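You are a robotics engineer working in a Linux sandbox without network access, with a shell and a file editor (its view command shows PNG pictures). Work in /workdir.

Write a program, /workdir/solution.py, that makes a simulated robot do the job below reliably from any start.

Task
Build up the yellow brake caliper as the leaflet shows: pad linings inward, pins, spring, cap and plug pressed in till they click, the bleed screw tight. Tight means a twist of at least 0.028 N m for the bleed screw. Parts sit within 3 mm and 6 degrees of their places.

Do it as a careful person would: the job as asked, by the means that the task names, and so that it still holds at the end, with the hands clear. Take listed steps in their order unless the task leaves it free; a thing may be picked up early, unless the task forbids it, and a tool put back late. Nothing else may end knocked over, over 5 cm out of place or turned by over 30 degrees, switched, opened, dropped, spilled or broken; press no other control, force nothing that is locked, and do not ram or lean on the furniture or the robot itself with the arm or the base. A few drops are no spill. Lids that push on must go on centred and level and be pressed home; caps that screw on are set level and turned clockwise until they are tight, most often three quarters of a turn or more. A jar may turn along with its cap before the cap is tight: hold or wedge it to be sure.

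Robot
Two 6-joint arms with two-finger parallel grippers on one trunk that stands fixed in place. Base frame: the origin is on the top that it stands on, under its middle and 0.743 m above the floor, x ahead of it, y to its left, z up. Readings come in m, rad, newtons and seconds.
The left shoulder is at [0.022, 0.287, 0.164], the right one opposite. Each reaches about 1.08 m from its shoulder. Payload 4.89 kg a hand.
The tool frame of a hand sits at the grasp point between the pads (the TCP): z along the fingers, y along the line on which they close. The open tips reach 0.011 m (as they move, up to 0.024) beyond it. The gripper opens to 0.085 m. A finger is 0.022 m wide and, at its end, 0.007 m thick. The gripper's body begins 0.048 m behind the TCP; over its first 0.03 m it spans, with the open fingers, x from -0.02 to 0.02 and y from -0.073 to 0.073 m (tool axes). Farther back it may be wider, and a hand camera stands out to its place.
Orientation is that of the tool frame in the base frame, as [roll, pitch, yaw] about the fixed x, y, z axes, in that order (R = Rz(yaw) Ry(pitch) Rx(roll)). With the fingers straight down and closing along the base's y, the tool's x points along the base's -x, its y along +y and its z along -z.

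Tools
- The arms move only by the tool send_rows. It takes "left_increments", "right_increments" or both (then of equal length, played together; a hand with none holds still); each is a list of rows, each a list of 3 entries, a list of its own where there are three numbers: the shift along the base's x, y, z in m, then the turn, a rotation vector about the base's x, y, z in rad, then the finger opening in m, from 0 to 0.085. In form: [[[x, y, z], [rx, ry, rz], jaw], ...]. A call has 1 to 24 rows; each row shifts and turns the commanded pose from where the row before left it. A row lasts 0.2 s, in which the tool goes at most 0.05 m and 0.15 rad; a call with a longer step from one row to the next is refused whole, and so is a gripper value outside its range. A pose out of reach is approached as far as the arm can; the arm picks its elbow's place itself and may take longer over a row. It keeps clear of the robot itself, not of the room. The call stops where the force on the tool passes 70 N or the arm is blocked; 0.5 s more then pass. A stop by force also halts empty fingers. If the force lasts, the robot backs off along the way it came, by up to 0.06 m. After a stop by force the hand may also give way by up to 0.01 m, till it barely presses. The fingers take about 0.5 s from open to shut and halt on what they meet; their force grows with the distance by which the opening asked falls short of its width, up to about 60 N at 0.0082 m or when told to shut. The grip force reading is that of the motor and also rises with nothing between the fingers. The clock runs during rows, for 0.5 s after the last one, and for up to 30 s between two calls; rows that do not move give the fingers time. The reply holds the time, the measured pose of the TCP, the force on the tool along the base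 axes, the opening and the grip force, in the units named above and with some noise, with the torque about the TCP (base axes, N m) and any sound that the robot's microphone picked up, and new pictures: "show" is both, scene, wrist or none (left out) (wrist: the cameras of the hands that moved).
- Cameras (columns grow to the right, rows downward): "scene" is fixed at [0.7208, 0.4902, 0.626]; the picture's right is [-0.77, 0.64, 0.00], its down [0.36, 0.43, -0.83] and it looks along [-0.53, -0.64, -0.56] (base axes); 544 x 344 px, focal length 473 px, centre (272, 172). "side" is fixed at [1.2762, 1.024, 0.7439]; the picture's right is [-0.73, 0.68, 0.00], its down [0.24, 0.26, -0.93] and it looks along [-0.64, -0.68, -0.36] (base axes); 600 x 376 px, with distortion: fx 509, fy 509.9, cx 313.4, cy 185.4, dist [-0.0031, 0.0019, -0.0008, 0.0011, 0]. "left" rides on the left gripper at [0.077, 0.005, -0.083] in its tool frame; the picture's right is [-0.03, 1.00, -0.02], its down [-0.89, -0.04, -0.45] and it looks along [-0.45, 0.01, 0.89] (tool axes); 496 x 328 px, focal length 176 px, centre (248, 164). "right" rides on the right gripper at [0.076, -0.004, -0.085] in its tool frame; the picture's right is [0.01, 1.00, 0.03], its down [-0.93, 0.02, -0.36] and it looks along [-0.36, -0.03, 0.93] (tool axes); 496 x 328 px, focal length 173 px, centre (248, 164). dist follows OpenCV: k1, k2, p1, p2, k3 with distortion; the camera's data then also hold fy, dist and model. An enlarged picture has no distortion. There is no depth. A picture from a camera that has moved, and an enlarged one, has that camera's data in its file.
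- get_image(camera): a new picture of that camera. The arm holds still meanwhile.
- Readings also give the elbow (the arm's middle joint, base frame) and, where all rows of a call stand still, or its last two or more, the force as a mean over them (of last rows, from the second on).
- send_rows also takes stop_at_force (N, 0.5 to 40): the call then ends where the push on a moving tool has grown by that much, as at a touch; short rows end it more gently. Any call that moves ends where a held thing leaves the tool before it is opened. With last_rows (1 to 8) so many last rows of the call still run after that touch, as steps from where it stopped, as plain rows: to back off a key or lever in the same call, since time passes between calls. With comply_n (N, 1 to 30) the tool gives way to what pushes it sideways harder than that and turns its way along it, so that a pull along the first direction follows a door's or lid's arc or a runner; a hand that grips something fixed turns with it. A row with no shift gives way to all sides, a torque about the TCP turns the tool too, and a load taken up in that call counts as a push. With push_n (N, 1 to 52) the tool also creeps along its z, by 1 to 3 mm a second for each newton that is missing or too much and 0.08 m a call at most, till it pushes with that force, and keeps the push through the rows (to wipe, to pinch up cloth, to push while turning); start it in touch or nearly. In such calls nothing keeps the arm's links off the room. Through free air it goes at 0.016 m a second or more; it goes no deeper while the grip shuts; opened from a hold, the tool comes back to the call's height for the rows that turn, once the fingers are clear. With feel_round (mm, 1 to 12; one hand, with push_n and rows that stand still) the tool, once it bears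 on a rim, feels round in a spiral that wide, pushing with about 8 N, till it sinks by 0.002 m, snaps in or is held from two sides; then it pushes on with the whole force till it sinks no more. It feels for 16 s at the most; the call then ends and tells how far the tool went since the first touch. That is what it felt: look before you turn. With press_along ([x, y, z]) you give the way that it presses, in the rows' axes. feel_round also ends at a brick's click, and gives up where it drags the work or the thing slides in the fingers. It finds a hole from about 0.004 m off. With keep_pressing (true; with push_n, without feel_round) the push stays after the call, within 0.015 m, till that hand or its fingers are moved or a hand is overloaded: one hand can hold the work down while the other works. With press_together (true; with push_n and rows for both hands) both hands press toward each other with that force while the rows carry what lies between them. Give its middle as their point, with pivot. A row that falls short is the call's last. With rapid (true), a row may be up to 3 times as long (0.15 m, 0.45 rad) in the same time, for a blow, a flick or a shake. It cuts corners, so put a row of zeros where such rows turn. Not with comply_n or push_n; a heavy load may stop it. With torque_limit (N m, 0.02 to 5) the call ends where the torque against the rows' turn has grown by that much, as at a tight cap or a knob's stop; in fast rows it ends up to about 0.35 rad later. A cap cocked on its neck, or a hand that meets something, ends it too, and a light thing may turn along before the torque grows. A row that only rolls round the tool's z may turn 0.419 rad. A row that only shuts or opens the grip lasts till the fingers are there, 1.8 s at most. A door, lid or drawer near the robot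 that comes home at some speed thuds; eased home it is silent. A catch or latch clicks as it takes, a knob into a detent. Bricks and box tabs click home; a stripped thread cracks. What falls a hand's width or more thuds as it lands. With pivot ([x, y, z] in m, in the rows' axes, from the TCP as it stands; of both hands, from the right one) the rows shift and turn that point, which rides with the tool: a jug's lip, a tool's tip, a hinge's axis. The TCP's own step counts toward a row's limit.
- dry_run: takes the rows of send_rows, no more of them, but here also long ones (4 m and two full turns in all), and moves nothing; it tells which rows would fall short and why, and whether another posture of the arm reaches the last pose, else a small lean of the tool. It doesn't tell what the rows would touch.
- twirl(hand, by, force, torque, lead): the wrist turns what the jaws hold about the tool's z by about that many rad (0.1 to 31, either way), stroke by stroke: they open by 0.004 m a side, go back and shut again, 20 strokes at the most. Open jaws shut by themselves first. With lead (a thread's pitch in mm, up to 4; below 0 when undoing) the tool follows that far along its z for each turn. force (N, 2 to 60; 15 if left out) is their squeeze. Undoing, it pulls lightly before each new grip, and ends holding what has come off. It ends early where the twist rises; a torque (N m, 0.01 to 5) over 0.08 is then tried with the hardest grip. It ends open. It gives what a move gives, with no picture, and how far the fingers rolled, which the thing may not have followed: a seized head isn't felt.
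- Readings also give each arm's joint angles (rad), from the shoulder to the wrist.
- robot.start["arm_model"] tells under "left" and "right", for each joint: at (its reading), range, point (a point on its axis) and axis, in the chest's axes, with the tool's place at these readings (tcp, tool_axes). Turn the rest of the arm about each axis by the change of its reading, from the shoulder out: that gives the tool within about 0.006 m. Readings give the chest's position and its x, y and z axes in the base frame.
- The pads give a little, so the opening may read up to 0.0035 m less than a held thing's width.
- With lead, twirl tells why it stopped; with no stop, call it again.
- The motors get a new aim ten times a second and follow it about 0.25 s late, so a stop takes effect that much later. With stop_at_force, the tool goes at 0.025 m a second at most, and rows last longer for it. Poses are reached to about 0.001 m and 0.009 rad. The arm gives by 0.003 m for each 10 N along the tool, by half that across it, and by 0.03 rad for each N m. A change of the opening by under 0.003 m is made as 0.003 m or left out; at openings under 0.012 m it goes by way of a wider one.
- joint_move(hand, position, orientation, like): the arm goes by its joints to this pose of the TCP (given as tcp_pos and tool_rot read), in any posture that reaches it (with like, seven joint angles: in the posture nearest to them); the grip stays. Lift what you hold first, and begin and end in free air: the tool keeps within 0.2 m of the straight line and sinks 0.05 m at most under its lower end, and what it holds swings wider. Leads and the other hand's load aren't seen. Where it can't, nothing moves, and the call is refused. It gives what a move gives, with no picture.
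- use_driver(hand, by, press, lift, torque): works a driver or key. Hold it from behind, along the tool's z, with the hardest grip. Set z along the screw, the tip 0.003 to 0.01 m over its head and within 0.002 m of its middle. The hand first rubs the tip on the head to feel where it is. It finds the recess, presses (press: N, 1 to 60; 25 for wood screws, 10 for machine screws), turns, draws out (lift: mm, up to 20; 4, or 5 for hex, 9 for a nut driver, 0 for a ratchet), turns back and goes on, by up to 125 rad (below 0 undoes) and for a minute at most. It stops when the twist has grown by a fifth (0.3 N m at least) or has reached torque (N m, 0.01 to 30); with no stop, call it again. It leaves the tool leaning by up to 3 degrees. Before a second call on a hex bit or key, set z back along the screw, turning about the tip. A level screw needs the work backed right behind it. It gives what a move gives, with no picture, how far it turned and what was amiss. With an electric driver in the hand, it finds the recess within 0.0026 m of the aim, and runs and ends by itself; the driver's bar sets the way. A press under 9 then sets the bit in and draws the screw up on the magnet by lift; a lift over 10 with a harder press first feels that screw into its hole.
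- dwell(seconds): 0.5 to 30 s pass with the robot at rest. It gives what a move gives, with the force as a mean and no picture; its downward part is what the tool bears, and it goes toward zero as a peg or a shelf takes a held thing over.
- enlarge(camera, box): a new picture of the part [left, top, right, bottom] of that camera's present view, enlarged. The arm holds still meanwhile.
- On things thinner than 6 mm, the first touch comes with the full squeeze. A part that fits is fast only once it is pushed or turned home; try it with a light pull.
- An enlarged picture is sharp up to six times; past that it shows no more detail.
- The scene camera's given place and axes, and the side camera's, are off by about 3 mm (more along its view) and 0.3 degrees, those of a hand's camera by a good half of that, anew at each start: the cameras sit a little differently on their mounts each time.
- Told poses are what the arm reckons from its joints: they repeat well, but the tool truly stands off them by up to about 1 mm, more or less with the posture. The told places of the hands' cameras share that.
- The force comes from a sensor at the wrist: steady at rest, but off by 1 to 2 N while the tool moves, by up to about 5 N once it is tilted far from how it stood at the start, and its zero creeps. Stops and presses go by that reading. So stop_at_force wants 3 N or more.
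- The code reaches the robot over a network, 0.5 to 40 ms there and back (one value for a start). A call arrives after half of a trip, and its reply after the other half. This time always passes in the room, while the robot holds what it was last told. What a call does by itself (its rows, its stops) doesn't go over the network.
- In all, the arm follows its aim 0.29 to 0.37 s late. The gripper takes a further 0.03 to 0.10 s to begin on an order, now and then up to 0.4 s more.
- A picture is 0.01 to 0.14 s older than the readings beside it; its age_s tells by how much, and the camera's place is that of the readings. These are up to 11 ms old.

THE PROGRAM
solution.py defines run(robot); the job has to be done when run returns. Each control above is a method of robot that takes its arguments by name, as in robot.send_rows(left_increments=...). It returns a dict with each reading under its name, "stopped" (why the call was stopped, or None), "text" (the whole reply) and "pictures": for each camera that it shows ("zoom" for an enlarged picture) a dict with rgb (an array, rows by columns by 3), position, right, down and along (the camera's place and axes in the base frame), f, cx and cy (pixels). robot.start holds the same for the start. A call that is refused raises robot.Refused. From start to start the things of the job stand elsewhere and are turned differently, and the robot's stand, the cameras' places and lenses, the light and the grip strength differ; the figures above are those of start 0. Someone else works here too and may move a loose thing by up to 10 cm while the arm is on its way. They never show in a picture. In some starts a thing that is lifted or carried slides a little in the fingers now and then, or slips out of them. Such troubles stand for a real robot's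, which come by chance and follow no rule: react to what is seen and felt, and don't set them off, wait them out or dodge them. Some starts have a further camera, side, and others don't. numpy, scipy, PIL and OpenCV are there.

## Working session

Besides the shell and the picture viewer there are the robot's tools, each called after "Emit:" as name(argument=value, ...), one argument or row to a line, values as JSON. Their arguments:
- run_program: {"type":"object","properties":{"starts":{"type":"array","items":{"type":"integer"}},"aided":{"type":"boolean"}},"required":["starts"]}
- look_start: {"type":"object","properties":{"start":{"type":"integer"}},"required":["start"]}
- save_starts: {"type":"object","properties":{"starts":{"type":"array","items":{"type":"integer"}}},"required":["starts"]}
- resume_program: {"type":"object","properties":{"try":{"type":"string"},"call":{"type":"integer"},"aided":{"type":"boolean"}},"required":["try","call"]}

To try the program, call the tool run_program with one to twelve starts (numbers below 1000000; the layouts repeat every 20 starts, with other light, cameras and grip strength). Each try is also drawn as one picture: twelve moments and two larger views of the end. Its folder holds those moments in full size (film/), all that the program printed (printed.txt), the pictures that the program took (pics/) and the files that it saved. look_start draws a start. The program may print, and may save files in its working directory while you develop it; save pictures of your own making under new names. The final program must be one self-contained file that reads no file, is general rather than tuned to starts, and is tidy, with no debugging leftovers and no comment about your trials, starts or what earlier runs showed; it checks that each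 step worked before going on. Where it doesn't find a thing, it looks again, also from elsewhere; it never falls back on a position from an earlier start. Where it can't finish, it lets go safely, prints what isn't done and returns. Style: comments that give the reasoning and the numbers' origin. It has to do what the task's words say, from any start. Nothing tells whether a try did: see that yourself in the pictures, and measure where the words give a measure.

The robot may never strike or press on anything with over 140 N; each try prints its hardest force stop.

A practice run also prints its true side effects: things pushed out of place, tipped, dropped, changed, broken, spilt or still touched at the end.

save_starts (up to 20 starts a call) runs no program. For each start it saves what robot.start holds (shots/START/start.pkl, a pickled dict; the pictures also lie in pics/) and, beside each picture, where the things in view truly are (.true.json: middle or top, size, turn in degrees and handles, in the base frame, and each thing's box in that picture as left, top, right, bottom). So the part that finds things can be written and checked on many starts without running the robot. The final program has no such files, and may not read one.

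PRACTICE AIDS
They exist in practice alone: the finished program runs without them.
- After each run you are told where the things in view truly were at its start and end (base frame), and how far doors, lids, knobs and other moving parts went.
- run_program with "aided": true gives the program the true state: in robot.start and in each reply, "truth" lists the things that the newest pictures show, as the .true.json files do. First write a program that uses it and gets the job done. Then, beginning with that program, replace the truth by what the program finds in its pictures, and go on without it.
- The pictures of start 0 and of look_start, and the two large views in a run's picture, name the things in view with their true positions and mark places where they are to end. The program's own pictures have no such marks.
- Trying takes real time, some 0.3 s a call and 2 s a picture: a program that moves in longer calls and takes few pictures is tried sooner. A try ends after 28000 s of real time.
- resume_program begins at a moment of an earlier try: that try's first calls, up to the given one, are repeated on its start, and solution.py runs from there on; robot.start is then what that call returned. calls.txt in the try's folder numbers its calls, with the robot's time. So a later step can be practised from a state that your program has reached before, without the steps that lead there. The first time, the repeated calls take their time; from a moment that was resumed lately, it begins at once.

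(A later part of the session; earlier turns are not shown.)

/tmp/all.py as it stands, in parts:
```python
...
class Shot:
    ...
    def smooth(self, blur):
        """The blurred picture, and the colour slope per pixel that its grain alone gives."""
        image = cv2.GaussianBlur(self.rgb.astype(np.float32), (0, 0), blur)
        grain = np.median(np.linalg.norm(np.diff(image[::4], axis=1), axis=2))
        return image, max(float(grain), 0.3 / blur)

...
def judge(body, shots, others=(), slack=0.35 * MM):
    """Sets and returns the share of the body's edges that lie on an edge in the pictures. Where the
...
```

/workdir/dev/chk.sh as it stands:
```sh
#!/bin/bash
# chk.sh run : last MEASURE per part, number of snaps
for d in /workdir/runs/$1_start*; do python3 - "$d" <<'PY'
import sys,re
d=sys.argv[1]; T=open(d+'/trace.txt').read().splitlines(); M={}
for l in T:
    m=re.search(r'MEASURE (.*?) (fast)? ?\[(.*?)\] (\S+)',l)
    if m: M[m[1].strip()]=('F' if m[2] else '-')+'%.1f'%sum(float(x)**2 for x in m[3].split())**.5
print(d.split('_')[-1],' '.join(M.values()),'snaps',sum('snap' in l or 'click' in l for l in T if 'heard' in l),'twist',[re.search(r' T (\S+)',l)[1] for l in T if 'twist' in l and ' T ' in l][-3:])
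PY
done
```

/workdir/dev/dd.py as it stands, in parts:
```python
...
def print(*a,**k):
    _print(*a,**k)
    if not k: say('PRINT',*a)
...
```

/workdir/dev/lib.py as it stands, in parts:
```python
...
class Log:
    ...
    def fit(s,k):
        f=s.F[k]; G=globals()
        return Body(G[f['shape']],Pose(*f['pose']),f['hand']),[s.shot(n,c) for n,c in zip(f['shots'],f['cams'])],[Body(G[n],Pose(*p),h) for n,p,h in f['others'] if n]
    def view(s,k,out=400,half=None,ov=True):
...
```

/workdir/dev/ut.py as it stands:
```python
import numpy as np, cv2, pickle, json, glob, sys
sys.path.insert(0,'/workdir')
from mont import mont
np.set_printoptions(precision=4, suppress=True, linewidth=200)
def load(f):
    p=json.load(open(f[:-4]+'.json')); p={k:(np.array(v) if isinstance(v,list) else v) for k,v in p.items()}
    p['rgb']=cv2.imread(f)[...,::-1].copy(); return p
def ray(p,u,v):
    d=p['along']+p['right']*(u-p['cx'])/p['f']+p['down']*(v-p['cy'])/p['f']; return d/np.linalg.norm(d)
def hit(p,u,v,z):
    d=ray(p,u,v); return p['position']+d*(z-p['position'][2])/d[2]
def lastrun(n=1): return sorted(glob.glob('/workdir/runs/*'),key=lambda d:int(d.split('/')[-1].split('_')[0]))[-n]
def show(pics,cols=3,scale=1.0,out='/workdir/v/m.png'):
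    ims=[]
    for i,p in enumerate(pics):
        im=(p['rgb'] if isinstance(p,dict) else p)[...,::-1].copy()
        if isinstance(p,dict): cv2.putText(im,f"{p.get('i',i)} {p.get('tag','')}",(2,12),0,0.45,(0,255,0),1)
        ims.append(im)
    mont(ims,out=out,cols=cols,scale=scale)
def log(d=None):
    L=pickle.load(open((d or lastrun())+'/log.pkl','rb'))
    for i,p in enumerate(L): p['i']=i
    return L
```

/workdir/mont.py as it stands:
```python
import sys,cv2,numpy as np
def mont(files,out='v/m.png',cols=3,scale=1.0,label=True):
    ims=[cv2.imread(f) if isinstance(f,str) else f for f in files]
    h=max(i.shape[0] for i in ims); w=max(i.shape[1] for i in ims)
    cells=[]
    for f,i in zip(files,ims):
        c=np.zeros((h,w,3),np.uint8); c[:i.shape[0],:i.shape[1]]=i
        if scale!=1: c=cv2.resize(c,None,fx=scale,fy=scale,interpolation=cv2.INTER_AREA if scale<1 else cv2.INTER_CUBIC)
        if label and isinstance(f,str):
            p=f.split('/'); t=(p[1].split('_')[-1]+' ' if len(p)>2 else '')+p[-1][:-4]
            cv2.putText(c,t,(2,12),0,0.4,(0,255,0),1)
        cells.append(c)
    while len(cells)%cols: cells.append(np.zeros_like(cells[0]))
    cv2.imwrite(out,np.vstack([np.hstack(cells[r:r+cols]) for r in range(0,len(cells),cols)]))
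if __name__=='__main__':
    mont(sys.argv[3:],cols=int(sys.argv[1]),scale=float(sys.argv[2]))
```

```bash
cd /workdir && dev/chk.sh 062; awk '/PLAN second pin/{f=1} f' runs/062_start348/trace.txt | cut -c1-200 | awk '!/fit#/ || n++<45' | head -90
```

```text
start342 -1.0 -1.0 F0.5 F0.4 F0.2 F0.1 F0.2 F0.7 snaps 5 twist ['0.09', '0.09', '0.09']
start345 -0.8 -0.7 F0.4 F0.4 F0.1 F0.1 F0.1 F0.6 snaps 5 twist ['0.12', '0.12', '0.1']
start346 -0.4 -0.6 F0.4 F0.8 F0.0 F0.2 F0.3 F0.3 snaps 5 twist ['0.16', '0.14', '0.14']
start347 -0.2 -0.8 F0.3 F0.3 F0.1 F0.1 F0.1 F0.4 snaps 5 twist ['0.09', '0.09', '0.09']
start348 -0.3 -0.7 F0.5 snaps 1 twist []
start349 -0.6 -0.7 F0.8 F0.6 F0.1 F0.1 F0.2 F0.5 snaps 5 twist ['0.09', '0.1', '0.09']
start350 -1.0 -0.9 F0.6 F0.4 F0.1 F0.1 F0.1 F1.6 snaps 5 twist ['0.1', '0.1', '0.11']
start351 -1.1 -0.4 F0.6 F0.5 F0.1 F0.0 F0.1 F0.4 snaps 5 twist ['0.12', '0.11', '0.12']
start352 -0.5 -1.1 F0.5 F0.7 F0.1 F0.1 F0.1 F0.4 snaps 5 twist ['0.17', '0.17', '0.17']
start353 -0.2 -0.6 F0.4 F0.2 F0.2 F0.1 F0.2 F1.0 snaps 5 twist ['0.16', '0.17', '0.17']
start354 -0.5 -0.6 F0.3 F0.7 F0.1 F0.0 F0.1 F0.4 snaps 5 twist ['0.14', '0.14', '0.13']
start355 -0.9 -0.3 F0.3 F0.3 F0.1 F0.1 F0.2 F0.5 snaps 5 twist ['0.14', '0.14', '0.14']
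 234.1 PLAN second pin right   lean 0 cost 0.00 short 0.000 [[0.57, 0.7, 0.05, 0.86], [0.29, 0.55, 0.11, 0.37]]
 234.1  way right [0.2  0.53 0.16 0.29] [0.57 0.7  0.1  0.86] room [1. 1.] top 0.16 n 9
 243.5 take travel r 9  [576.0, 68.2, 98.2] F [0.1, 0.0, -0.3] gap 18.8 0.0 
 243.5  fit#265 match_among PIN [563.7, 70.8, 32.6] [-0.0, 0.0, 163.4] s1.038 d[-0.5, 0.1, -0.0] m0.49 n222 ['ri64']
 243.5  fit#266 match_among PIN [563.7, 70.8, 32.6] [-0.0, 0.0, 163.4] s1.038 d[-0.5, 0.1, -0.0] m0.49 n222 ['ri64']
 244.7 take settle r 2  [574.8, 66.8, 73.1] F [-0.1, 0.1, 0.6] gap 18.8 0.0 
 246.3 attempt take r 1 {'stop_at_force': 7.0} [575.8, 67.5, 49.2] F [0.5, 0.2, 0.5] gap 18.8 0.1 
 247.1 take settle r 1  [575.0, 66.9, 48.4] F [0.6, -0.1, 0.7] gap 18.8 0.2 
 248.2 shut_on grip r 1  [575.0, 66.9, 48.4] F [0.5, 0.3, 0.7] gap 9.7 65.0 
 249.0 shut_on grip r 1  [575.0, 66.9, 48.4] F [0.5, 0.4, 0.7] gap 9.7 64.7 
 250.7 carry_in lift r 5  [575.2, 67.1, 83.5] F [0.1, 0.0, -0.4] gap 9.7 64.9 
 250.7  way right [0.57 0.7  0.08 0.85] [0.24 0.62 0.15 0.31] room [1.   0.98] top 0.15 n 8
 253.0 carry_in travel r 8  [633.1, -141.8, 146.2] F [0.3, 0.0, 0.1] gap 9.7 91.3 
 254.3 attempt carry_in r 1 {'stop_at_force': 7.0} [634.1, -141.6, 130.5] F [0.5, -0.2, 0.0] gap 9.7 91.6 
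 254.3  fit#267 close_look CALIPER [492.2, -154.3, -0.1] [0.1, -0.1, 85.3] s1.038 d[-0.0, -0.3, -0.0] m0.56 n960 ['ri65']
 254.3  fit#268 close_look CALIPER [492.6, -154.6, 0.0] [0.1, -0.1, 85.3] s1.038 d[0.3, -0.4, 0.2] m0.59 n1093 ['si66']
 254.3  fit#269 see_in_hand PIN [12.1, 0.0, 14.9] [-180.0, 3.3, 0.4] s1.038 d[0.0, 0.0, -0.8] m0.23 n358 ['ri65', 'si66']
 254.3  fit#270 <lambda> PIN [6.0, -0.0, 19.4] [179.8, -20.4, 0.4] s1.038 d[-0.9, -0.0, -0.6] m0.15 n312 ['ri65', 'si66']
 254.3  fit#271 <lambda> PIN [8.1, -0.0, 18.8] [179.9, -7.5, 0.4] s1.038 d[1.0, -0.0, 1.3] m0.18 n329 ['ri65', 'si66']
 254.3  fit#272 <lambda> PIN [6.0, -0.1, 15.2] [180.0, 3.3, 0.4] s1.038 d[-1.1, -0.1, -0.5] m0.22 n335 ['ri65', 'si66']
 254.3  fit#273 <lambda> PIN [4.3, -0.1, 15.4] [180.0, 3.4, 0.4] s1.038 d[-2.4, -0.1, 1.3] m0.23 n331 ['ri65', 'si66']
 254.3  fit#274 <lambda> PIN [5.0, -0.0, 12.5] [-179.9, 19.8, 0.4] s1.038 d[-0.8, -0.0, 0.8] m0.11 n358 ['ri65', 'si66']
 254.3  fit#275 <lambda> PIN [6.6, -0.0, 26.0] [179.8, -17.7, 0.4] s1.038 d[-0.2, -0.0, 1.0] m0.14 n334 ['ri65', 'si66']
 254.3  fit#276 <lambda> PIN [6.3, 0.0, 22.2] [179.9, -6.3, 0.4] s1.038 d[-0.9, 0.0, -0.2] m0.15 n323 ['ri65', 'si66']
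 254.3  fit#277 <lambda> PIN [7.6, 0.0, 20.8] [180.0, 3.0, 0.4] s1.038 d[0.5, 0.0, 0.1] m0.25 n340 ['ri65', 'si66']
 254.3  fit#278 <lambda> PIN [8.2, 0.0, 17.6] [-180.0, 8.7, 0.4] s1.038 d[1.4, 0.0, -1.5] m0.12 n346 ['ri65', 'si66']
 254.3  fit#279 <lambda> PIN [7.2, -0.0, 18.3] [-179.9, 19.8, 0.4] s1.038 d[1.4, -0.0, 1.5] m0.11 n349 ['ri65', 'si66']
 254.3  fit#280 <lambda> PIN [10.2, 0.1, 20.5] [179.8, -18.8, 0.4] s1.038 d[-1.6, 0.1, 0.5] m0.13 n315 ['ri65', 'si66']
 254.3  fit#281 <lambda> PIN [12.2, -0.0, 19.2] [179.9, -7.5, 0.4] s1.038 d[0.0, -0.0, 1.8] m0.16 n341 ['ri65', 'si66']
 254.3  fit#282 <lambda> PIN [12.1, 0.0, 14.9] [-180.0, 3.3, 0.4] s1.038 d[0.0, 0.0, -0.8] m0.23 n358 ['ri65', 'si66']
 254.3  fit#283 <lambda> PIN [12.6, 0.0, 14.9] [-180.0, 3.4, 0.4] s1.038 d[0.9, 0.0, 0.8] m0.23 n369 ['ri65', 'si66']
 254.3  fit#284 <lambda> PIN [12.0, 0.0, 12.9] [-179.9, 20.0, 0.4] s1.038 d[1.2, 0.0, 1.1] m0.13 n385 ['ri65', 'si66']
 254.3  fit#285 <lambda> PIN [13.7, 0.0, 26.3] [179.8, -19.7, 0.4] s1.038 d[1.8, 0.0, 1.4] m0.14 n324 ['ri65', 'si66']
 254.3  fit#286 <lambda> PIN [12.5, 0.0, 19.5] [179.9, -8.1, 0.4] s1.038 d[0.4, 0.0, -2.9] m0.14 n346 ['ri65', 'si66']
 254.3  fit#287 <lambda> PIN [13.2, 0.0, 20.3] [180.0, 2.1, 0.4] s1.038 d[1.2, 0.0, -0.5] m0.19 n363 ['ri65', 'si66']
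 254.3  fit#288 <lambda> PIN [11.1, 0.0, 17.0] [-180.0, 8.2, 0.4] s1.038 d[-0.6, 0.0, -2.2] m0.15 n357 ['ri65', 'si66']
 254.3  fit#289 <lambda> PIN [11.8, 0.1, 15.7] [-179.9, 22.2, 0.5] s1.038 d[1.1, 0.1, -1.0] m0.14 n382 ['ri65', 'si66']
 254.3  fit#290 <lambda> PIN [17.6, 0.0, 22.0] [179.8, -18.9, 0.4] s1.038 d[0.8, 0.0, 2.1] m0.10 n327 ['ri65', 'si66']
 254.3  fit#291 <lambda> PIN [19.6, 0.0, 19.5] [179.9, -8.2, 0.4] s1.038 d[2.5, 0.0, 2.0] m0.12 n359 ['ri65', 'si66']
 254.3  fit#292 <lambda> PIN [16.7, 0.1, 14.6] [-180.0, 3.2, 0.4] s1.038 d[-0.3, 0.1, -1.1] m0.19 n389 ['ri65', 'si66']
 254.3  fit#293 <lambda> PIN [16.7, 0.1, 14.7] [-180.0, 3.4, 0.4] s1.038 d[-0.0, 0.1, 0.6] m0.18 n389 ['ri65', 'si66']
 254.3  fit#294 <lambda> PIN [15.5, 0.1, 12.0] [-179.9, 19.3, 0.5] s1.038 d[-0.3, 0.1, 0.2] m0.13 n406 ['ri65', 'si66']
 254.3  fit#295 <lambda> PIN [15.2, 0.0, 24.8] [179.8, -20.5, 0.4] s1.038 d[-1.6, 0.0, -0.2] m0.13 n318 ['ri65', 'si66']
 254.3  fit#296 <lambda> PIN [18.4, 0.0, 21.8] [179.9, -7.1, 0.4] s1.038 d[1.3, 0.0, -0.7] m0.11 n361 ['ri65', 'si66']
 254.3  fit#297 <lambda> PIN [18.1, 0.0, 19.6] [180.0, -0.8, 0.4] s1.038 d[1.0, 0.0, -1.2] m0.13 n381 ['ri65', 'si66']
 254.3  fit#298 <lambda> PIN [16.2, 0.1, 20.8] [-180.0, 7.6, 0.4] s1.038 d[-0.5, 0.1, 1.7] m0.10 n387 ['ri65', 'si66']
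 254.3  fit#299 <lambda> PIN [16.9, 0.1, 15.1] [-179.9, 21.7, 0.5] s1.038 d[1.1, 0.1, -1.7] m0.10 n411 ['ri65', 'si66']
 254.3  way right [0.24 0.62 0.13 0.32] [0.57 0.7  0.08 0.85] room [1.   0.82] top 0.13 n 10
 259.1 put_away travel r 10  [575.7, 66.9, 83.6] F [-0.1, 0.2, 0.5] gap 0.0 72.0 {'stopped': 'stopped in row 10 (right hand): the held thing left the tool; the commanded pose is now the measured one'}
 260.2 put_away tare r 2  [575.6, 67.1, 83.5] F [0.3, 0.1, 0.2] gap 0.0 72.6 
 262.3 attempt put_away r 1 {'stop_at_force': 7.0} [575.5, 67.3, 46.9] F [0.4, -0.1, 0.4] gap 0.0 73.2 
 263.3 let_go grip r 1  [575.5, 67.3, 46.9] F [0.6, 0.1, 0.4] gap 18.8 0.0 
 264.8 put_away let_go r 4  [575.4, 67.5, 96.9] F [0.5, -0.2, -0.3] gap 18.8 0.0 
 264.8 PRINT second pin: it does not show in the fingers as it should
 264.8  way right [0.57 0.7  0.1  0.85] [0.59 0.7  0.19 0.59] room [1. 1.] top 0.19 n 4
 266.9 go_over travel r 4  [564.8, 80.4, 189.2] F [0.5, 0.2, 0.1] gap 18.8 0.3 
 266.9  fit#300 follow BLOCK [530.4, 105.3, 0.1] [0.0, -0.0, 74.4] s1.038 d[-0.3, -0.5, -0.0] m0.69 n504 ['ri67']
 266.9  fit#301 match_among PIN [473.5, 94.2, 32.6] [0.0, -0.0, -15.6] s1.038 d[-0.0, -0.3, 0.0] m0.05 n156 ['ri68']
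 266.9  fit#302 match_among PIN [552.2, 73.5, 32.6] [-0.0, 0.0, 163.5] s1.038 d[-0.2, -0.4, -0.0] m0.11 n161 ['ri68']
 266.9  fit#303 match_among PIN [541.9, 25.9, 32.6] [-0.0, -0.0, 164.3] s1.038 d[0.7, -0.1, 0.0] m0.08 n160 ['ri68']
 266.9  fit#304 match_among PIN [473.9, 93.8, 32.6] [0.0, -0.0, -15.1] s1.038 d[0.7, 0.4, 0.0] m0.06 n152 ['ri68']
 266.9  fit#305 match_among PIN [522.0, 92.5, 24.3] [-0.0, 1.6, 100.5] s1.038 d[-1.1, -1.4, -0.0] m0.57 n130 ['ri69']
 266.9  fit#306 match_among PIN [522.4, 92.5, 24.3] [0.0, 1.6, 98.0] s1.038 d[0.8, -0.8, 0.0] m0.54 n129 ['ri69']
 266.9  fit#307 match_among PIN [523.6, 133.8, 24.3] [0.0, 1.6, 115.3] s1.038 d[-0.2, -0.7, -0.0] m0.31 n139 ['ri69']
 266.9  fit#308 match_among PIN [522.2, 133.6, 24.3] [-0.0, 1.6, 119.6] s1.038 d[-0.7, -0.5, -0.0] m0.28 n142 ['ri69']
 266.9  fit#309 match_among PIN [522.0, 92.5, 24.3] [-0.0, 1.6, 100.5] s1.038 d[-1.2, -0.4, -0.0] m0.55 n125 ['ri70']
 266.9  way right [0.59 0.7  0.19 0.59] [0.69 0.68 0.19 0.69] room [1. 1.] top 0.19 n 4
 273.9 go_over travel r 4  [501.4, 118.7, 189.8] F [0.2, 0.0, -0.1] gap 18.8 0.1 
 273.9  way right [0.69 0.68 0.19 0.69] [0.63 0.76 0.19 0.63] room [1. 1.] top 0.19 n 4
 276.0 go_over travel r 4  [599.8, 136.8, 189.6] F [0.5, -0.1, 0.1] gap 18.8 0.1 
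 276.0  way right [0.63 0.76 0.19 0.62] [0.48 0.75 0.19 2.05] room [1. 1.] top 0.19 n 13
 280.8 go_over travel r 13  [659.2, 46.0, 190.0] F [0.4, 0.0, -0.2] gap 18.8 0.0 
 280.8  way right [0.48 0.75 0.19 2.06] [0.68 0.64 0.19 2.26] room [1. 1.] top 0.19 n 7
 287.0 go_over travel r 7  [467.4, 85.3, 189.3] F [0.8, -0.1, -0.2] gap 18.8 0.3 
 287.0  way right [0.68 0.64 0.19 2.26] [0.61 0.71 0.19 2.18] room [1. 1.] top 0.19 n 5
 289.3 go_over travel r 5  [566.8, 101.0, 189.6] F [0.0, 0.0, 0.3] gap 18.8 0.1 
 289.3 PRINT second pin: neither hand has room to take it
 289.3  way right [0.61 0.71 0.19 2.19] [0.6  0.65 0.19 2.17] room [1. 1.] top 0.19 n 3
 320.6 go_over travel r 3  [521.6, 57.6, 190.0] F [0.1, 0.0, 0.0] gap 18.8 0.0 
 320.6  way right [0.6  0.65 0.19 2.16] [0.68 0.63 0.19 2.25] room [1. 1.] top 0.19 n 3
 326.7 go_over travel r 3  [466.5, 84.8, 189.4] F [0.7, -0.7, -0.4] gap 18.8 0.1 
 326.7  way right [0.68 0.63 0.19 2.26] [0.62 0.71 0.19 2.19] room [1. 1.] top 0.19 n 5
 329.0 go_over travel r 5  [566.1, 101.9, 189.3] F [0.1, -0.3, 0.0] gap 18.8 0.0 
 329.0  way right [0.62 0.71 0.19 2.19] [0.5  0.75 0.19 2.07] room [1. 1.] top 0.19 n 4
 331.7 go_over travel r 4  [651.3, 57.2, 189.9] F [0.6, 0.4, 0.2] gap 18.8 0.0 
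 331.7  way right [0.5  0.75 0.19 2.07] [0.68 0.63 0.19 2.25] room [1. 1.] top 0.19 n 7
 338.6 go_over travel r 7  [467.3, 84.9, 189.5] F [0.6, 0.2, 0.0] gap 18.8 0.2 
 338.6  way right [0.68 0.63 0.19 2.25] [0.62 0.71 0.19 2.19] room [1. 1.] top 0.19 n 4
 340.6 go_over travel r 4  [565.2, 101.9, 190.0] F [0.4, -0.3, -0.2] gap 18.8 0.0 
 340.6  way right [0.62 0.71 0.19 2.19] [0.74 0.75 0.19 2.32] room [1. 1.] top 0.19 n 4
```

View /workdir/runs/062_start348/film.png

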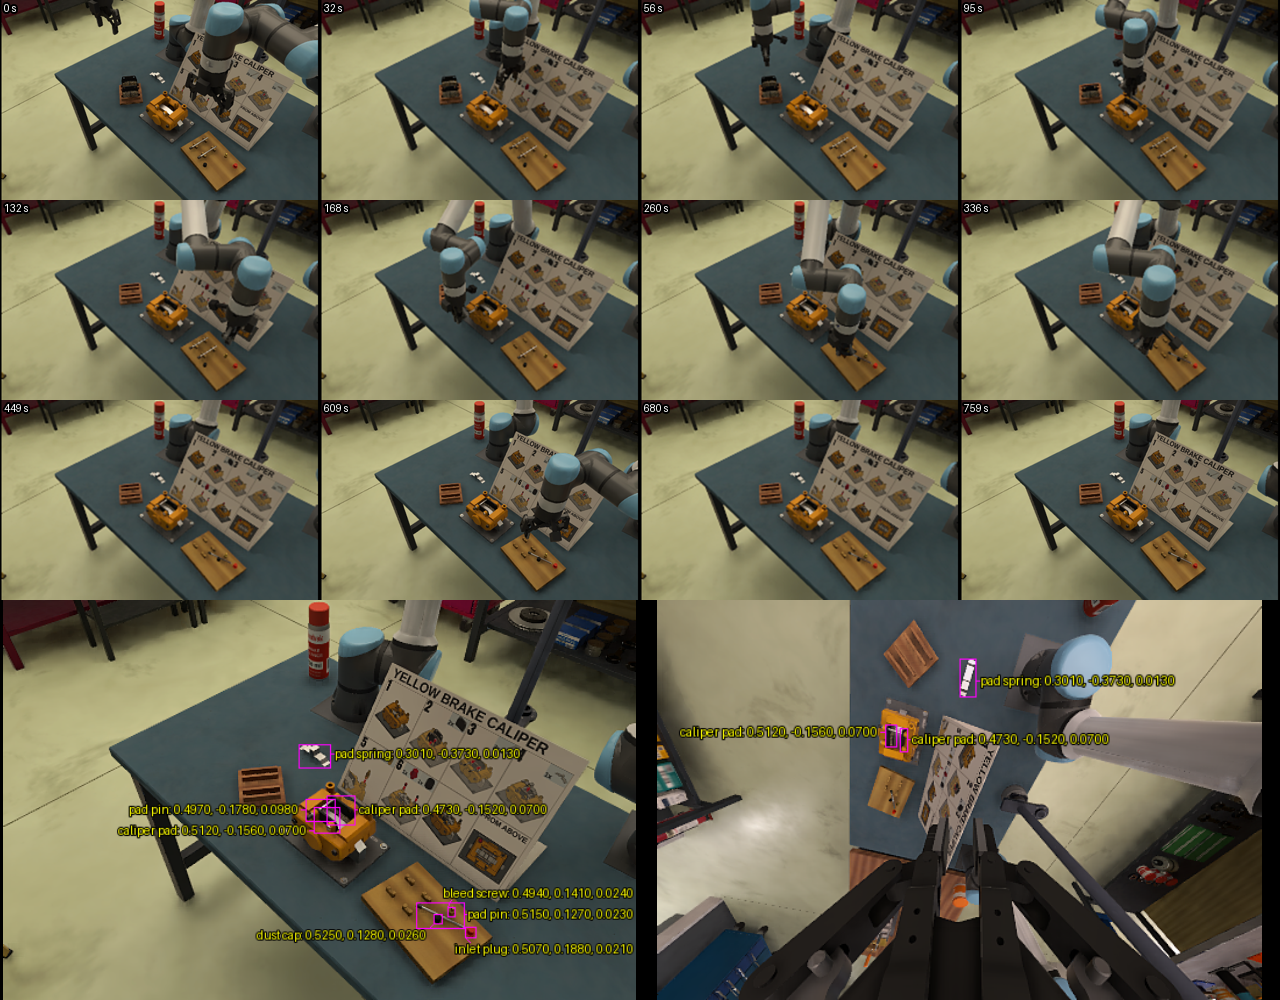

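```bash
cd /workdir && cat dev/lib.py | head -80
```

```text
from ut import *
import os
src=''.join(open(f'/workdir/src/{f}').read() for f in sorted(os.listdir('/workdir/src')) if f.endswith('.py'))
exec(compile(src,'/tmp/all.py','exec')); open('/tmp/all.py','w').write(src)
A=np.array
def around(s):
    L=pickle.load(open(f'/workdir/data/around{s}.pkl','rb'))
    st=pickle.load(open(f'/workdir/shots/{s}/start.pkl','rb'))
    for c,p in st['pictures'].items(): L.append({**p,'cam':c,'tag':'start','read':st})
    cams={p['cam']:Camera(p['cam'],p) for p in L if p['tag']=='full'}
    S=[]
    for p in L:
        c=p['cam']; r=p['read']
        sh=Shot(cams[c],p,r)
        sh.tag=p['tag']; sh.read=r; S.append(sh)
    T={}
    for p in L:
        for t in p.get('truth') or []: T[(t['name'],tuple(t['centre']))]=t
    for f in glob.glob(f'/workdir/shots/{s}/pics/*.true.json'):
        for t in json.load(open(f))['things']: T[(t['name'],tuple(t['centre']))]=t
    return S,list(T.values())
def crop(sh,pt,half,out=400,bodies=(),txt=''):
    c=sh.project(A(pt,float)); r=half*sh.f/sh.pose.into(pt)[2]; k=out/2/r
    M=A([[k,0,out/2-k*c[0]],[0,k,out/2-k*c[1]]])
    im=cv2.warpAffine(sh.rgb,M,(out,out),flags=cv2.INTER_CUBIC).clip(0,255).astype(np.uint8)
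    for b in bodies:
        for u,v in outline(b,sh,bodies,3/k)[1]*k+M[:,2]:
            if 0<=u<out-1 and 0<=v<out-1: im[int(round(v)),int(round(u))]=(0,255,0)
    cv2.putText(im,txt,(2,out-6),0,0.45,(255,0,255),1)
    return im
def best(S,pt,n=3,b=30):
    pt=A(pt,float); o=sorted([s for s in S if s.inside(s.project(pt),b)],key=lambda s:-s.f/norm(s.pose.p-pt)); R={}
    for s in o: R.setdefault(s.camera.name,s)
    return list(R.values())[:n]
class Log:
    def __init__(s,d):
        if not d.startswith('/'): d=sorted(glob.glob(f'/workdir/runs/*{d}'))[-1]
        s.d=d; s.S,s.F=pickle.load(open(d+'/log.pkl','rb')); s.cams={}
    def pic(s,n):
        p=dict(s.S[n]); p['rgb']=cv2.imread(s.d+'/'+p['rgb']) if isinstance(p['rgb'],str) else cv2.imdecode(p['rgb'],1); return p
    def shot(s,n,pose=None):
        p=s.pic(n); sh=Shot(Camera(p['cam'],p),p,p['read']); sh.n=n
        if pose is None:
            near=[(abs(m-n),m,c) for f in s.F for m,c in zip(f['shots'],f['cams']) if s.S[m]['cam']==p['cam']]
            if near:
                _,m,c=min(near[::-1],key=lambda x:x[0]); q=s.S[m]
                sh.told=sh.told@(Pose(q['position'],np.column_stack([q['right'],q['down'],q['along']])).inverse()@Pose(*c))
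        else: sh.told=Pose(*pose)
        return sh
    def fit(s,k):
        f=s.F[k]; G=globals()
        return Body(G[f['shape']],Pose(*f['pose']),f['hand']),[s.shot(n,c) for n,c in zip(f['shots'],f['cams'])],[Body(G[n],Pose(*p),h) for n,p,h in f['others'] if n]
    def view(s,k,out=400,half=None,ov=True):
        b,shots,o=s.fit(k); R=[]
        for sh in shots:
            pt=b.pose_in(sh).out(b.shape.middle); h=half or b.shape.radius*1.3+0.006
            im=crop(sh,pt,h,out,(),f'#{k} {sh.camera.name}{sh.n} m{s.F[k]["match"]:.2f}')
            c=sh.project(pt); kk=out/2/(h*sh.f/sh.pose.into(pt)[2])
            for u,v in (outline(b,sh,o,5/kk)[1]-c)*kk+out/2:
                if ov and 1<=u<out-1 and 1<=v<out-1: im[int(round(v)),int(round(u))]=(0,255,0)
            R.append(im)
        return R
class FakeRig:
    def __init__(s,read): s.readings=read; s.jaws={h:0.02 for h in HANDS}
    def tool(s,h): return tool_pose(s.readings,h)
def bench_at(L,k):
    """Bench as it stood at fit k"""
    b,shots,o=L.fit(k); B=Bench(FakeRig(L.S[L.F[k]['shots'][0]]['read'])); B.things=o
    cal=[t for t in o+[b] if t.shape is CALIPER][0]; B.height,B.size=cal.pose.p[2],cal.pose.s
    return B,cal,b
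def job_at(L,k):
    """a Job without a robot, as things stood at fit k"""
    B,cal,b=bench_at(L,k); R=type('R',(),{})
    global Rig; real=Rig; fake=B.rig; fake.first_shots=[]; Rig=lambda r:fake; J=Job(None); Rig=real
    J.bench.height,J.bench.size=B.height,B.size
    for t in B.things:
        u=next((u for u in J.bench.things[::-1] if u.shape is t.shape and not u.pose),None)
        if u: u.pose=t.pose
    J.survey.wide_shots=[L.shot(n) for n in range(9) if L.S[n]['cam']!='side' and L.S[n]['f']<600]
    J.survey.calibrated=set(HANDS)
```

```bash
cd /workdir && sed -n 105,238p src/e_vision.py; grep -h "see_in_hand PIN" runs/05[3-9]*/trace.txt runs/06*/trace.txt | grep -o " m0\.[0-9]*" | sort | uniq -c | head -40 | awk '{printf "%s:%s ", $2,$1}'
```

```text
    def __init__(self, shape, pose, hand=None):
        self.shape, self.pose, self.hand = shape, pose, hand
        self.match = 0.0  # the share of its visible edges that the last fit found in the pictures
        self.points = 0   # how many edge points that was judged on

    def pose_in(self, shot):
        return shot.tools[self.hand] @ self.pose if self.hand else self.pose


def doubt(shift=0.0, rise=0.0, lean=0.0, yaw=0.0, size=0.0):
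    """How far a pose may be off before a fit: x, y, z, the turns about them, and the size."""
    return np.array([shift, shift, rise, lean, lean, yaw, size])


def outline(body, shot, others=(), spacing=3.0):
    """The body's visible edge points: in space, in the picture, and the edges' normals there."""
    pose = body.pose_in(shot)
    points, ways = body.shape.edges(pose.into(shot.pose.p), spacing / shot.scale(pose.out(body.shape.middle)))
    points, ways = pose.out(points), ways @ pose.R.T
    keep = shot.shows(points, others, body)
    points, ways = points[keep], ways[keep]
    pixels = shot.project(points)
    along = unit(shot.project(points + 1e-4 * ways) - pixels)
    return points, pixels, along[:, ::-1] * (1, -1)


def nearest_edges(shot, pixels, normals, reach):
    """Along each normal, the offset in pixels of the likeliest edge, and how clear it is (0..1)."""
    step = max(0.5, reach / 12)
    blur = 0.7 if step < 0.9 else 1.4 if step < 2 else 2.8
    image, grain = shot.smooth(blur)
    count = math.ceil(reach / step) + 2
    offsets = np.arange(-count, count + 1) * step
    along = normals[:, None, ::-1] * (2 * blur, -2 * blur)
    line = pixels[:, None] + offsets[:, None] * normals[:, None]
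    before, on, after = (sample(image, line + side * along) for side in (-1, 0, 1))
    profile = (before + on + after) / 3
    slope = np.linalg.norm(profile[:, 2:] - profile[:, :-2], axis=2) / (2 * step)
    # An edge that crosses ours, or mere texture, changes along ours as well.
    sideways = np.linalg.norm(after - before, axis=2)[:, 2:-2] / (4 * blur)
    offsets = offsets[2:-2]
    left, peak, right = slope[:, :-2], slope[:, 1:-1], slope[:, 2:]
    strength = np.where((peak > left) & (peak >= right), peak - 1.5 * sideways - grain, 0).clip(0)
    best = (np.sqrt(strength) * np.exp(-(offsets / reach) ** 2)).argmax(1)
    left, peak, right, strength = (v[np.arange(len(best)), best] for v in (left, peak, right, strength))
    between = 0.5 * (left - right) / np.minimum(left - 2 * peak + right, -1e-6)
    return offsets[best] + step * between.clip(-0.5, 0.5), (strength / (3 * grain + 1.5 / blur)).clip(0, 1)


def edge_equations(body, shot, others, reach):
    """For each edge point: its miss in pixels, a weight, and how the miss changes with the body's
    7 and the camera's 6 unknowns. The last value is the reach in pixels."""
    pose, camera = body.pose_in(shot), shot.pose
    points, pixels, normals = outline(body, shot, others)
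    if not len(points):
        return None
    local = camera.into(points)
    pixel_reach = max(1.8, reach * shot.f / np.median(local[:, 2]))
    misses, weights = nearest_edges(shot, pixels, normals, pixel_reach)
    weights *= sample(shot.heed, pixels + misses[:, None] * normals)
    pull = np.column_stack([normals, -np.sum(normals * local[:, :2], 1) / local[:, 2]])
    pull *= shot.f / local[:, 2:]
    frame = shot.tools[body.hand].R if body.hand else np.eye(3)
    push, arm = pull @ camera.R.T @ frame, (points - pose.p) @ frame
    by_body = np.column_stack([push, np.cross(arm, push), np.sum(arm * push, 1)])
    return misses, weights, by_body, np.hstack([-pull, np.cross(pull, local)]), pixel_reach


# How far a fit searches in each of its rounds, for a body known to 4 mm or to 1.5 mm.
NEAR, FINE = MM * np.array([4, 3, 2, 1.2, 0.7]), MM * np.array([2, 1.2, 0.6])


def fit(body, shots, doubts, reaches, others=(), calibrate=False, hinge=None):
    """Moves the body onto its edges in the shots, searching so far (m) in each round. The doubts
    hold at the origin and along the axes of hinge, where something holds the body there. With
    calibrate, the cameras' mounting errors are solved too, with the finger pads as a gauge."""
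    first = body.pose
    cameras = list({shot.camera: None for shot in shots}) if calibrate else []
    total = np.concatenate([np.zeros(7)] + [camera.error for camera in cameras])
    prior = np.diag(np.concatenate([np.maximum(doubts, 1e-6)] + [camera.doubts for camera in cameras]) ** -2.0)
    motion = np.eye(7)
    if hinge:
        motion[:3, :3] = motion[3:6, 3:6] = hinge.R.T
        motion[:3, 3:6] = hinge.R.T @ np.cross(np.eye(3), hinge.p - first.p).T
    prior[:7, :7] = motion.T @ prior[:7, :7] @ motion
    for reach in reaches:
        blocks = []
        for shot in shots:
            gauges = [shot.fingers[shot.camera.name]] if calibrate and shot.camera.name in HANDS else []
            for thing in [body] + gauges:
                found = edge_equations(thing, shot, others, reach)
                if found is None:
                    continue
                misses, weights, by_body, by_camera, pixel_reach = found
                slopes = np.zeros((len(misses), len(total)))
                slopes[:, :7] = by_body * (thing is body)
                if calibrate:
                    at = 7 + 6 * cameras.index(shot.camera)
                    slopes[:, at:at + 6] = by_camera
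                blocks.append((misses, weights, slopes, np.full(len(misses), pixel_reach / 3.5)))
        if not blocks:
            break
        misses, weights, slopes, spread = (np.concatenate(v) for v in zip(*blocks))
        step = np.zeros(len(total))
        for widen in (3, 2, 1.5, 1, 1, 1):
            # Neighbouring points err alike, so each counts for a ninth; far misses for less.
            trust = weights / (9 * spread ** 2) / (1 + ((misses - slopes @ step) / (widen * spread)) ** 2) ** 2
            system = slopes.T @ (slopes * trust[:, None]) + prior
            step = np.linalg.solve(system, slopes.T @ (trust * misses) - prior @ total)
        total += step
        body.pose = Pose(first.p + total[:3], turn(total[3:6]) @ first.R, first.s * (1 + total[6]))
        for i, camera in enumerate(cameras):
            camera.error = total[7 + 6 * i:13 + 6 * i].copy()
    return judge(body, shots, others)


# The share of its edges that is found for a thing that is there is 0.5 to 0.9, by chance under 0.4.
SURE, LIKELY = 0.53, 0.42
PLAIN = 0.62  # the same for the best of the many poses that are tried for a loose part


def judge(body, shots, others=(), slack=0.35 * MM):
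    """Sets and returns the share of the body's edges that lie on an edge in the pictures. Where the
    spring lies on its side, its walls look like the bench and only its upper rim counts."""
    hits, on_side = [np.zeros(0)], body.shape is SPRING and not body.hand and body.pose.R[2, 1] > 0.8
    for shot in shots:
        found = edge_equations(Body(SPRING_RIM, body.pose) if on_side else body, shot, others, 1.5 * slack)
        if found is not None:
            hits.append(found[1] * (np.abs(found[0]) < found[4] / 1.5))
    hits = np.concatenate(hits)
    body.points, body.match = len(hits), float(hits.sum() / max(len(hits), 12))
    return body.match


m0.23:1 m0.25:1 m0.37:2 m0.39:1 m0.42:1 m0.44:2 m0.45:2 m0.46:1 m0.47:1 m0.50:2 m0.51:1 m0.54:1 m0.55:1 m0.56:1 m0.57:3 m0.58:1 m0.59:3 m0.60:2 m0.61:1 m0.62:2 m0.63:2 m0.64:1 m0.65:3 m0.66:2 m0.67:5 m0.68:4 m0.69:2 m0.70:2 m0.71:8 m0.72:5 m0.73:2 m0.74:11 m0.75:4 m0.76:10 m0.77:5 m0.78:8 m0.79:3 m0.80:5 m0.81:6 m0.82:7 
```

```bash
cd /workdir/dev && grep -l "see_in_hand PIN.* m0\.[123]" ../runs/0[456]*/trace.txt; grep "see_in_hand" ../runs/062_start348/trace.txt; grep -n "def show" -A8 ut.py; python - <<'EOF'
from lib import *
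L=Log('062_start348')
R=L.view(269,500,ov=False)+L.view(269,500)+L.view(265,500,ov=False)+L.view(309,500,ov=False)
show(R,3)
b,shots,o=L.fit(269)
for s in shots: print(s.camera.name, judge(b,[s],o), b.points, s.smooth(0.7)[1])
EOF
```

```text
../runs/041_start95/trace.txt
../runs/043_start106/trace.txt
../runs/046_start128/trace.txt
../runs/049_start206/trace.txt
../runs/053_start230/trace.txt
../runs/062_start348/trace.txt
../runs/062_start354/trace.txt
  75.9  fit#50 see_in_hand PAD [0.4, -0.2, 7.2] [-180.0, 0.3, -180.0] s1.038 d[0.0, -0.2, -0.4] m0.52 n1511 ['ri37', 'sc38', 'si39']
 111.5  fit#107 see_in_hand PAD [-0.7, 0.2, 8.9] [-179.9, 0.0, -0.3] s1.038 d[-0.3, 0.2, 1.3] m0.69 n1070 ['ri44', 'sc45', 'si46']
 159.1  fit#160 see_in_hand PIN [11.6, -0.1, 18.2] [180.0, 0.7, -0.1] s1.038 d[-0.9, -0.1, 2.0] m0.39 n343 ['ri57', 'si58']
 214.6  fit#193 see_in_hand PIN [11.7, 0.1, 17.3] [180.0, 1.0, -0.0] s1.038 d[-0.7, 0.1, 1.0] m0.25 n358 ['ri59', 'si60']
 254.3  fit#269 see_in_hand PIN [12.1, 0.0, 14.9] [-180.0, 3.3, 0.4] s1.038 d[0.0, 0.0, -0.8] m0.23 n358 ['ri65', 'si66']
13:def show(pics,cols=3,scale=1.0,out='/workdir/v/m.png'):
14-    ims=[]
15-    for i,p in enumerate(pics):
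16-        im=(p['rgb'] if isinstance(p,dict) else p)[...,::-1].copy()
17-        if isinstance(p,dict): cv2.putText(im,f"{p.get('i',i)} {p.get('tag','')}",(2,12),0,0.45,(0,255,0),1)
18-        ims.append(im)
19-    mont(ims,out=out,cols=cols,scale=scale)
20-def log(d=None):
21-    L=pickle.load(open((d or lastrun())+'/log.pkl','rb'))
right 0.18398057318602998 180 0.7760944366455078
side 0.2779825598412204 178 0.8030765652656555
```

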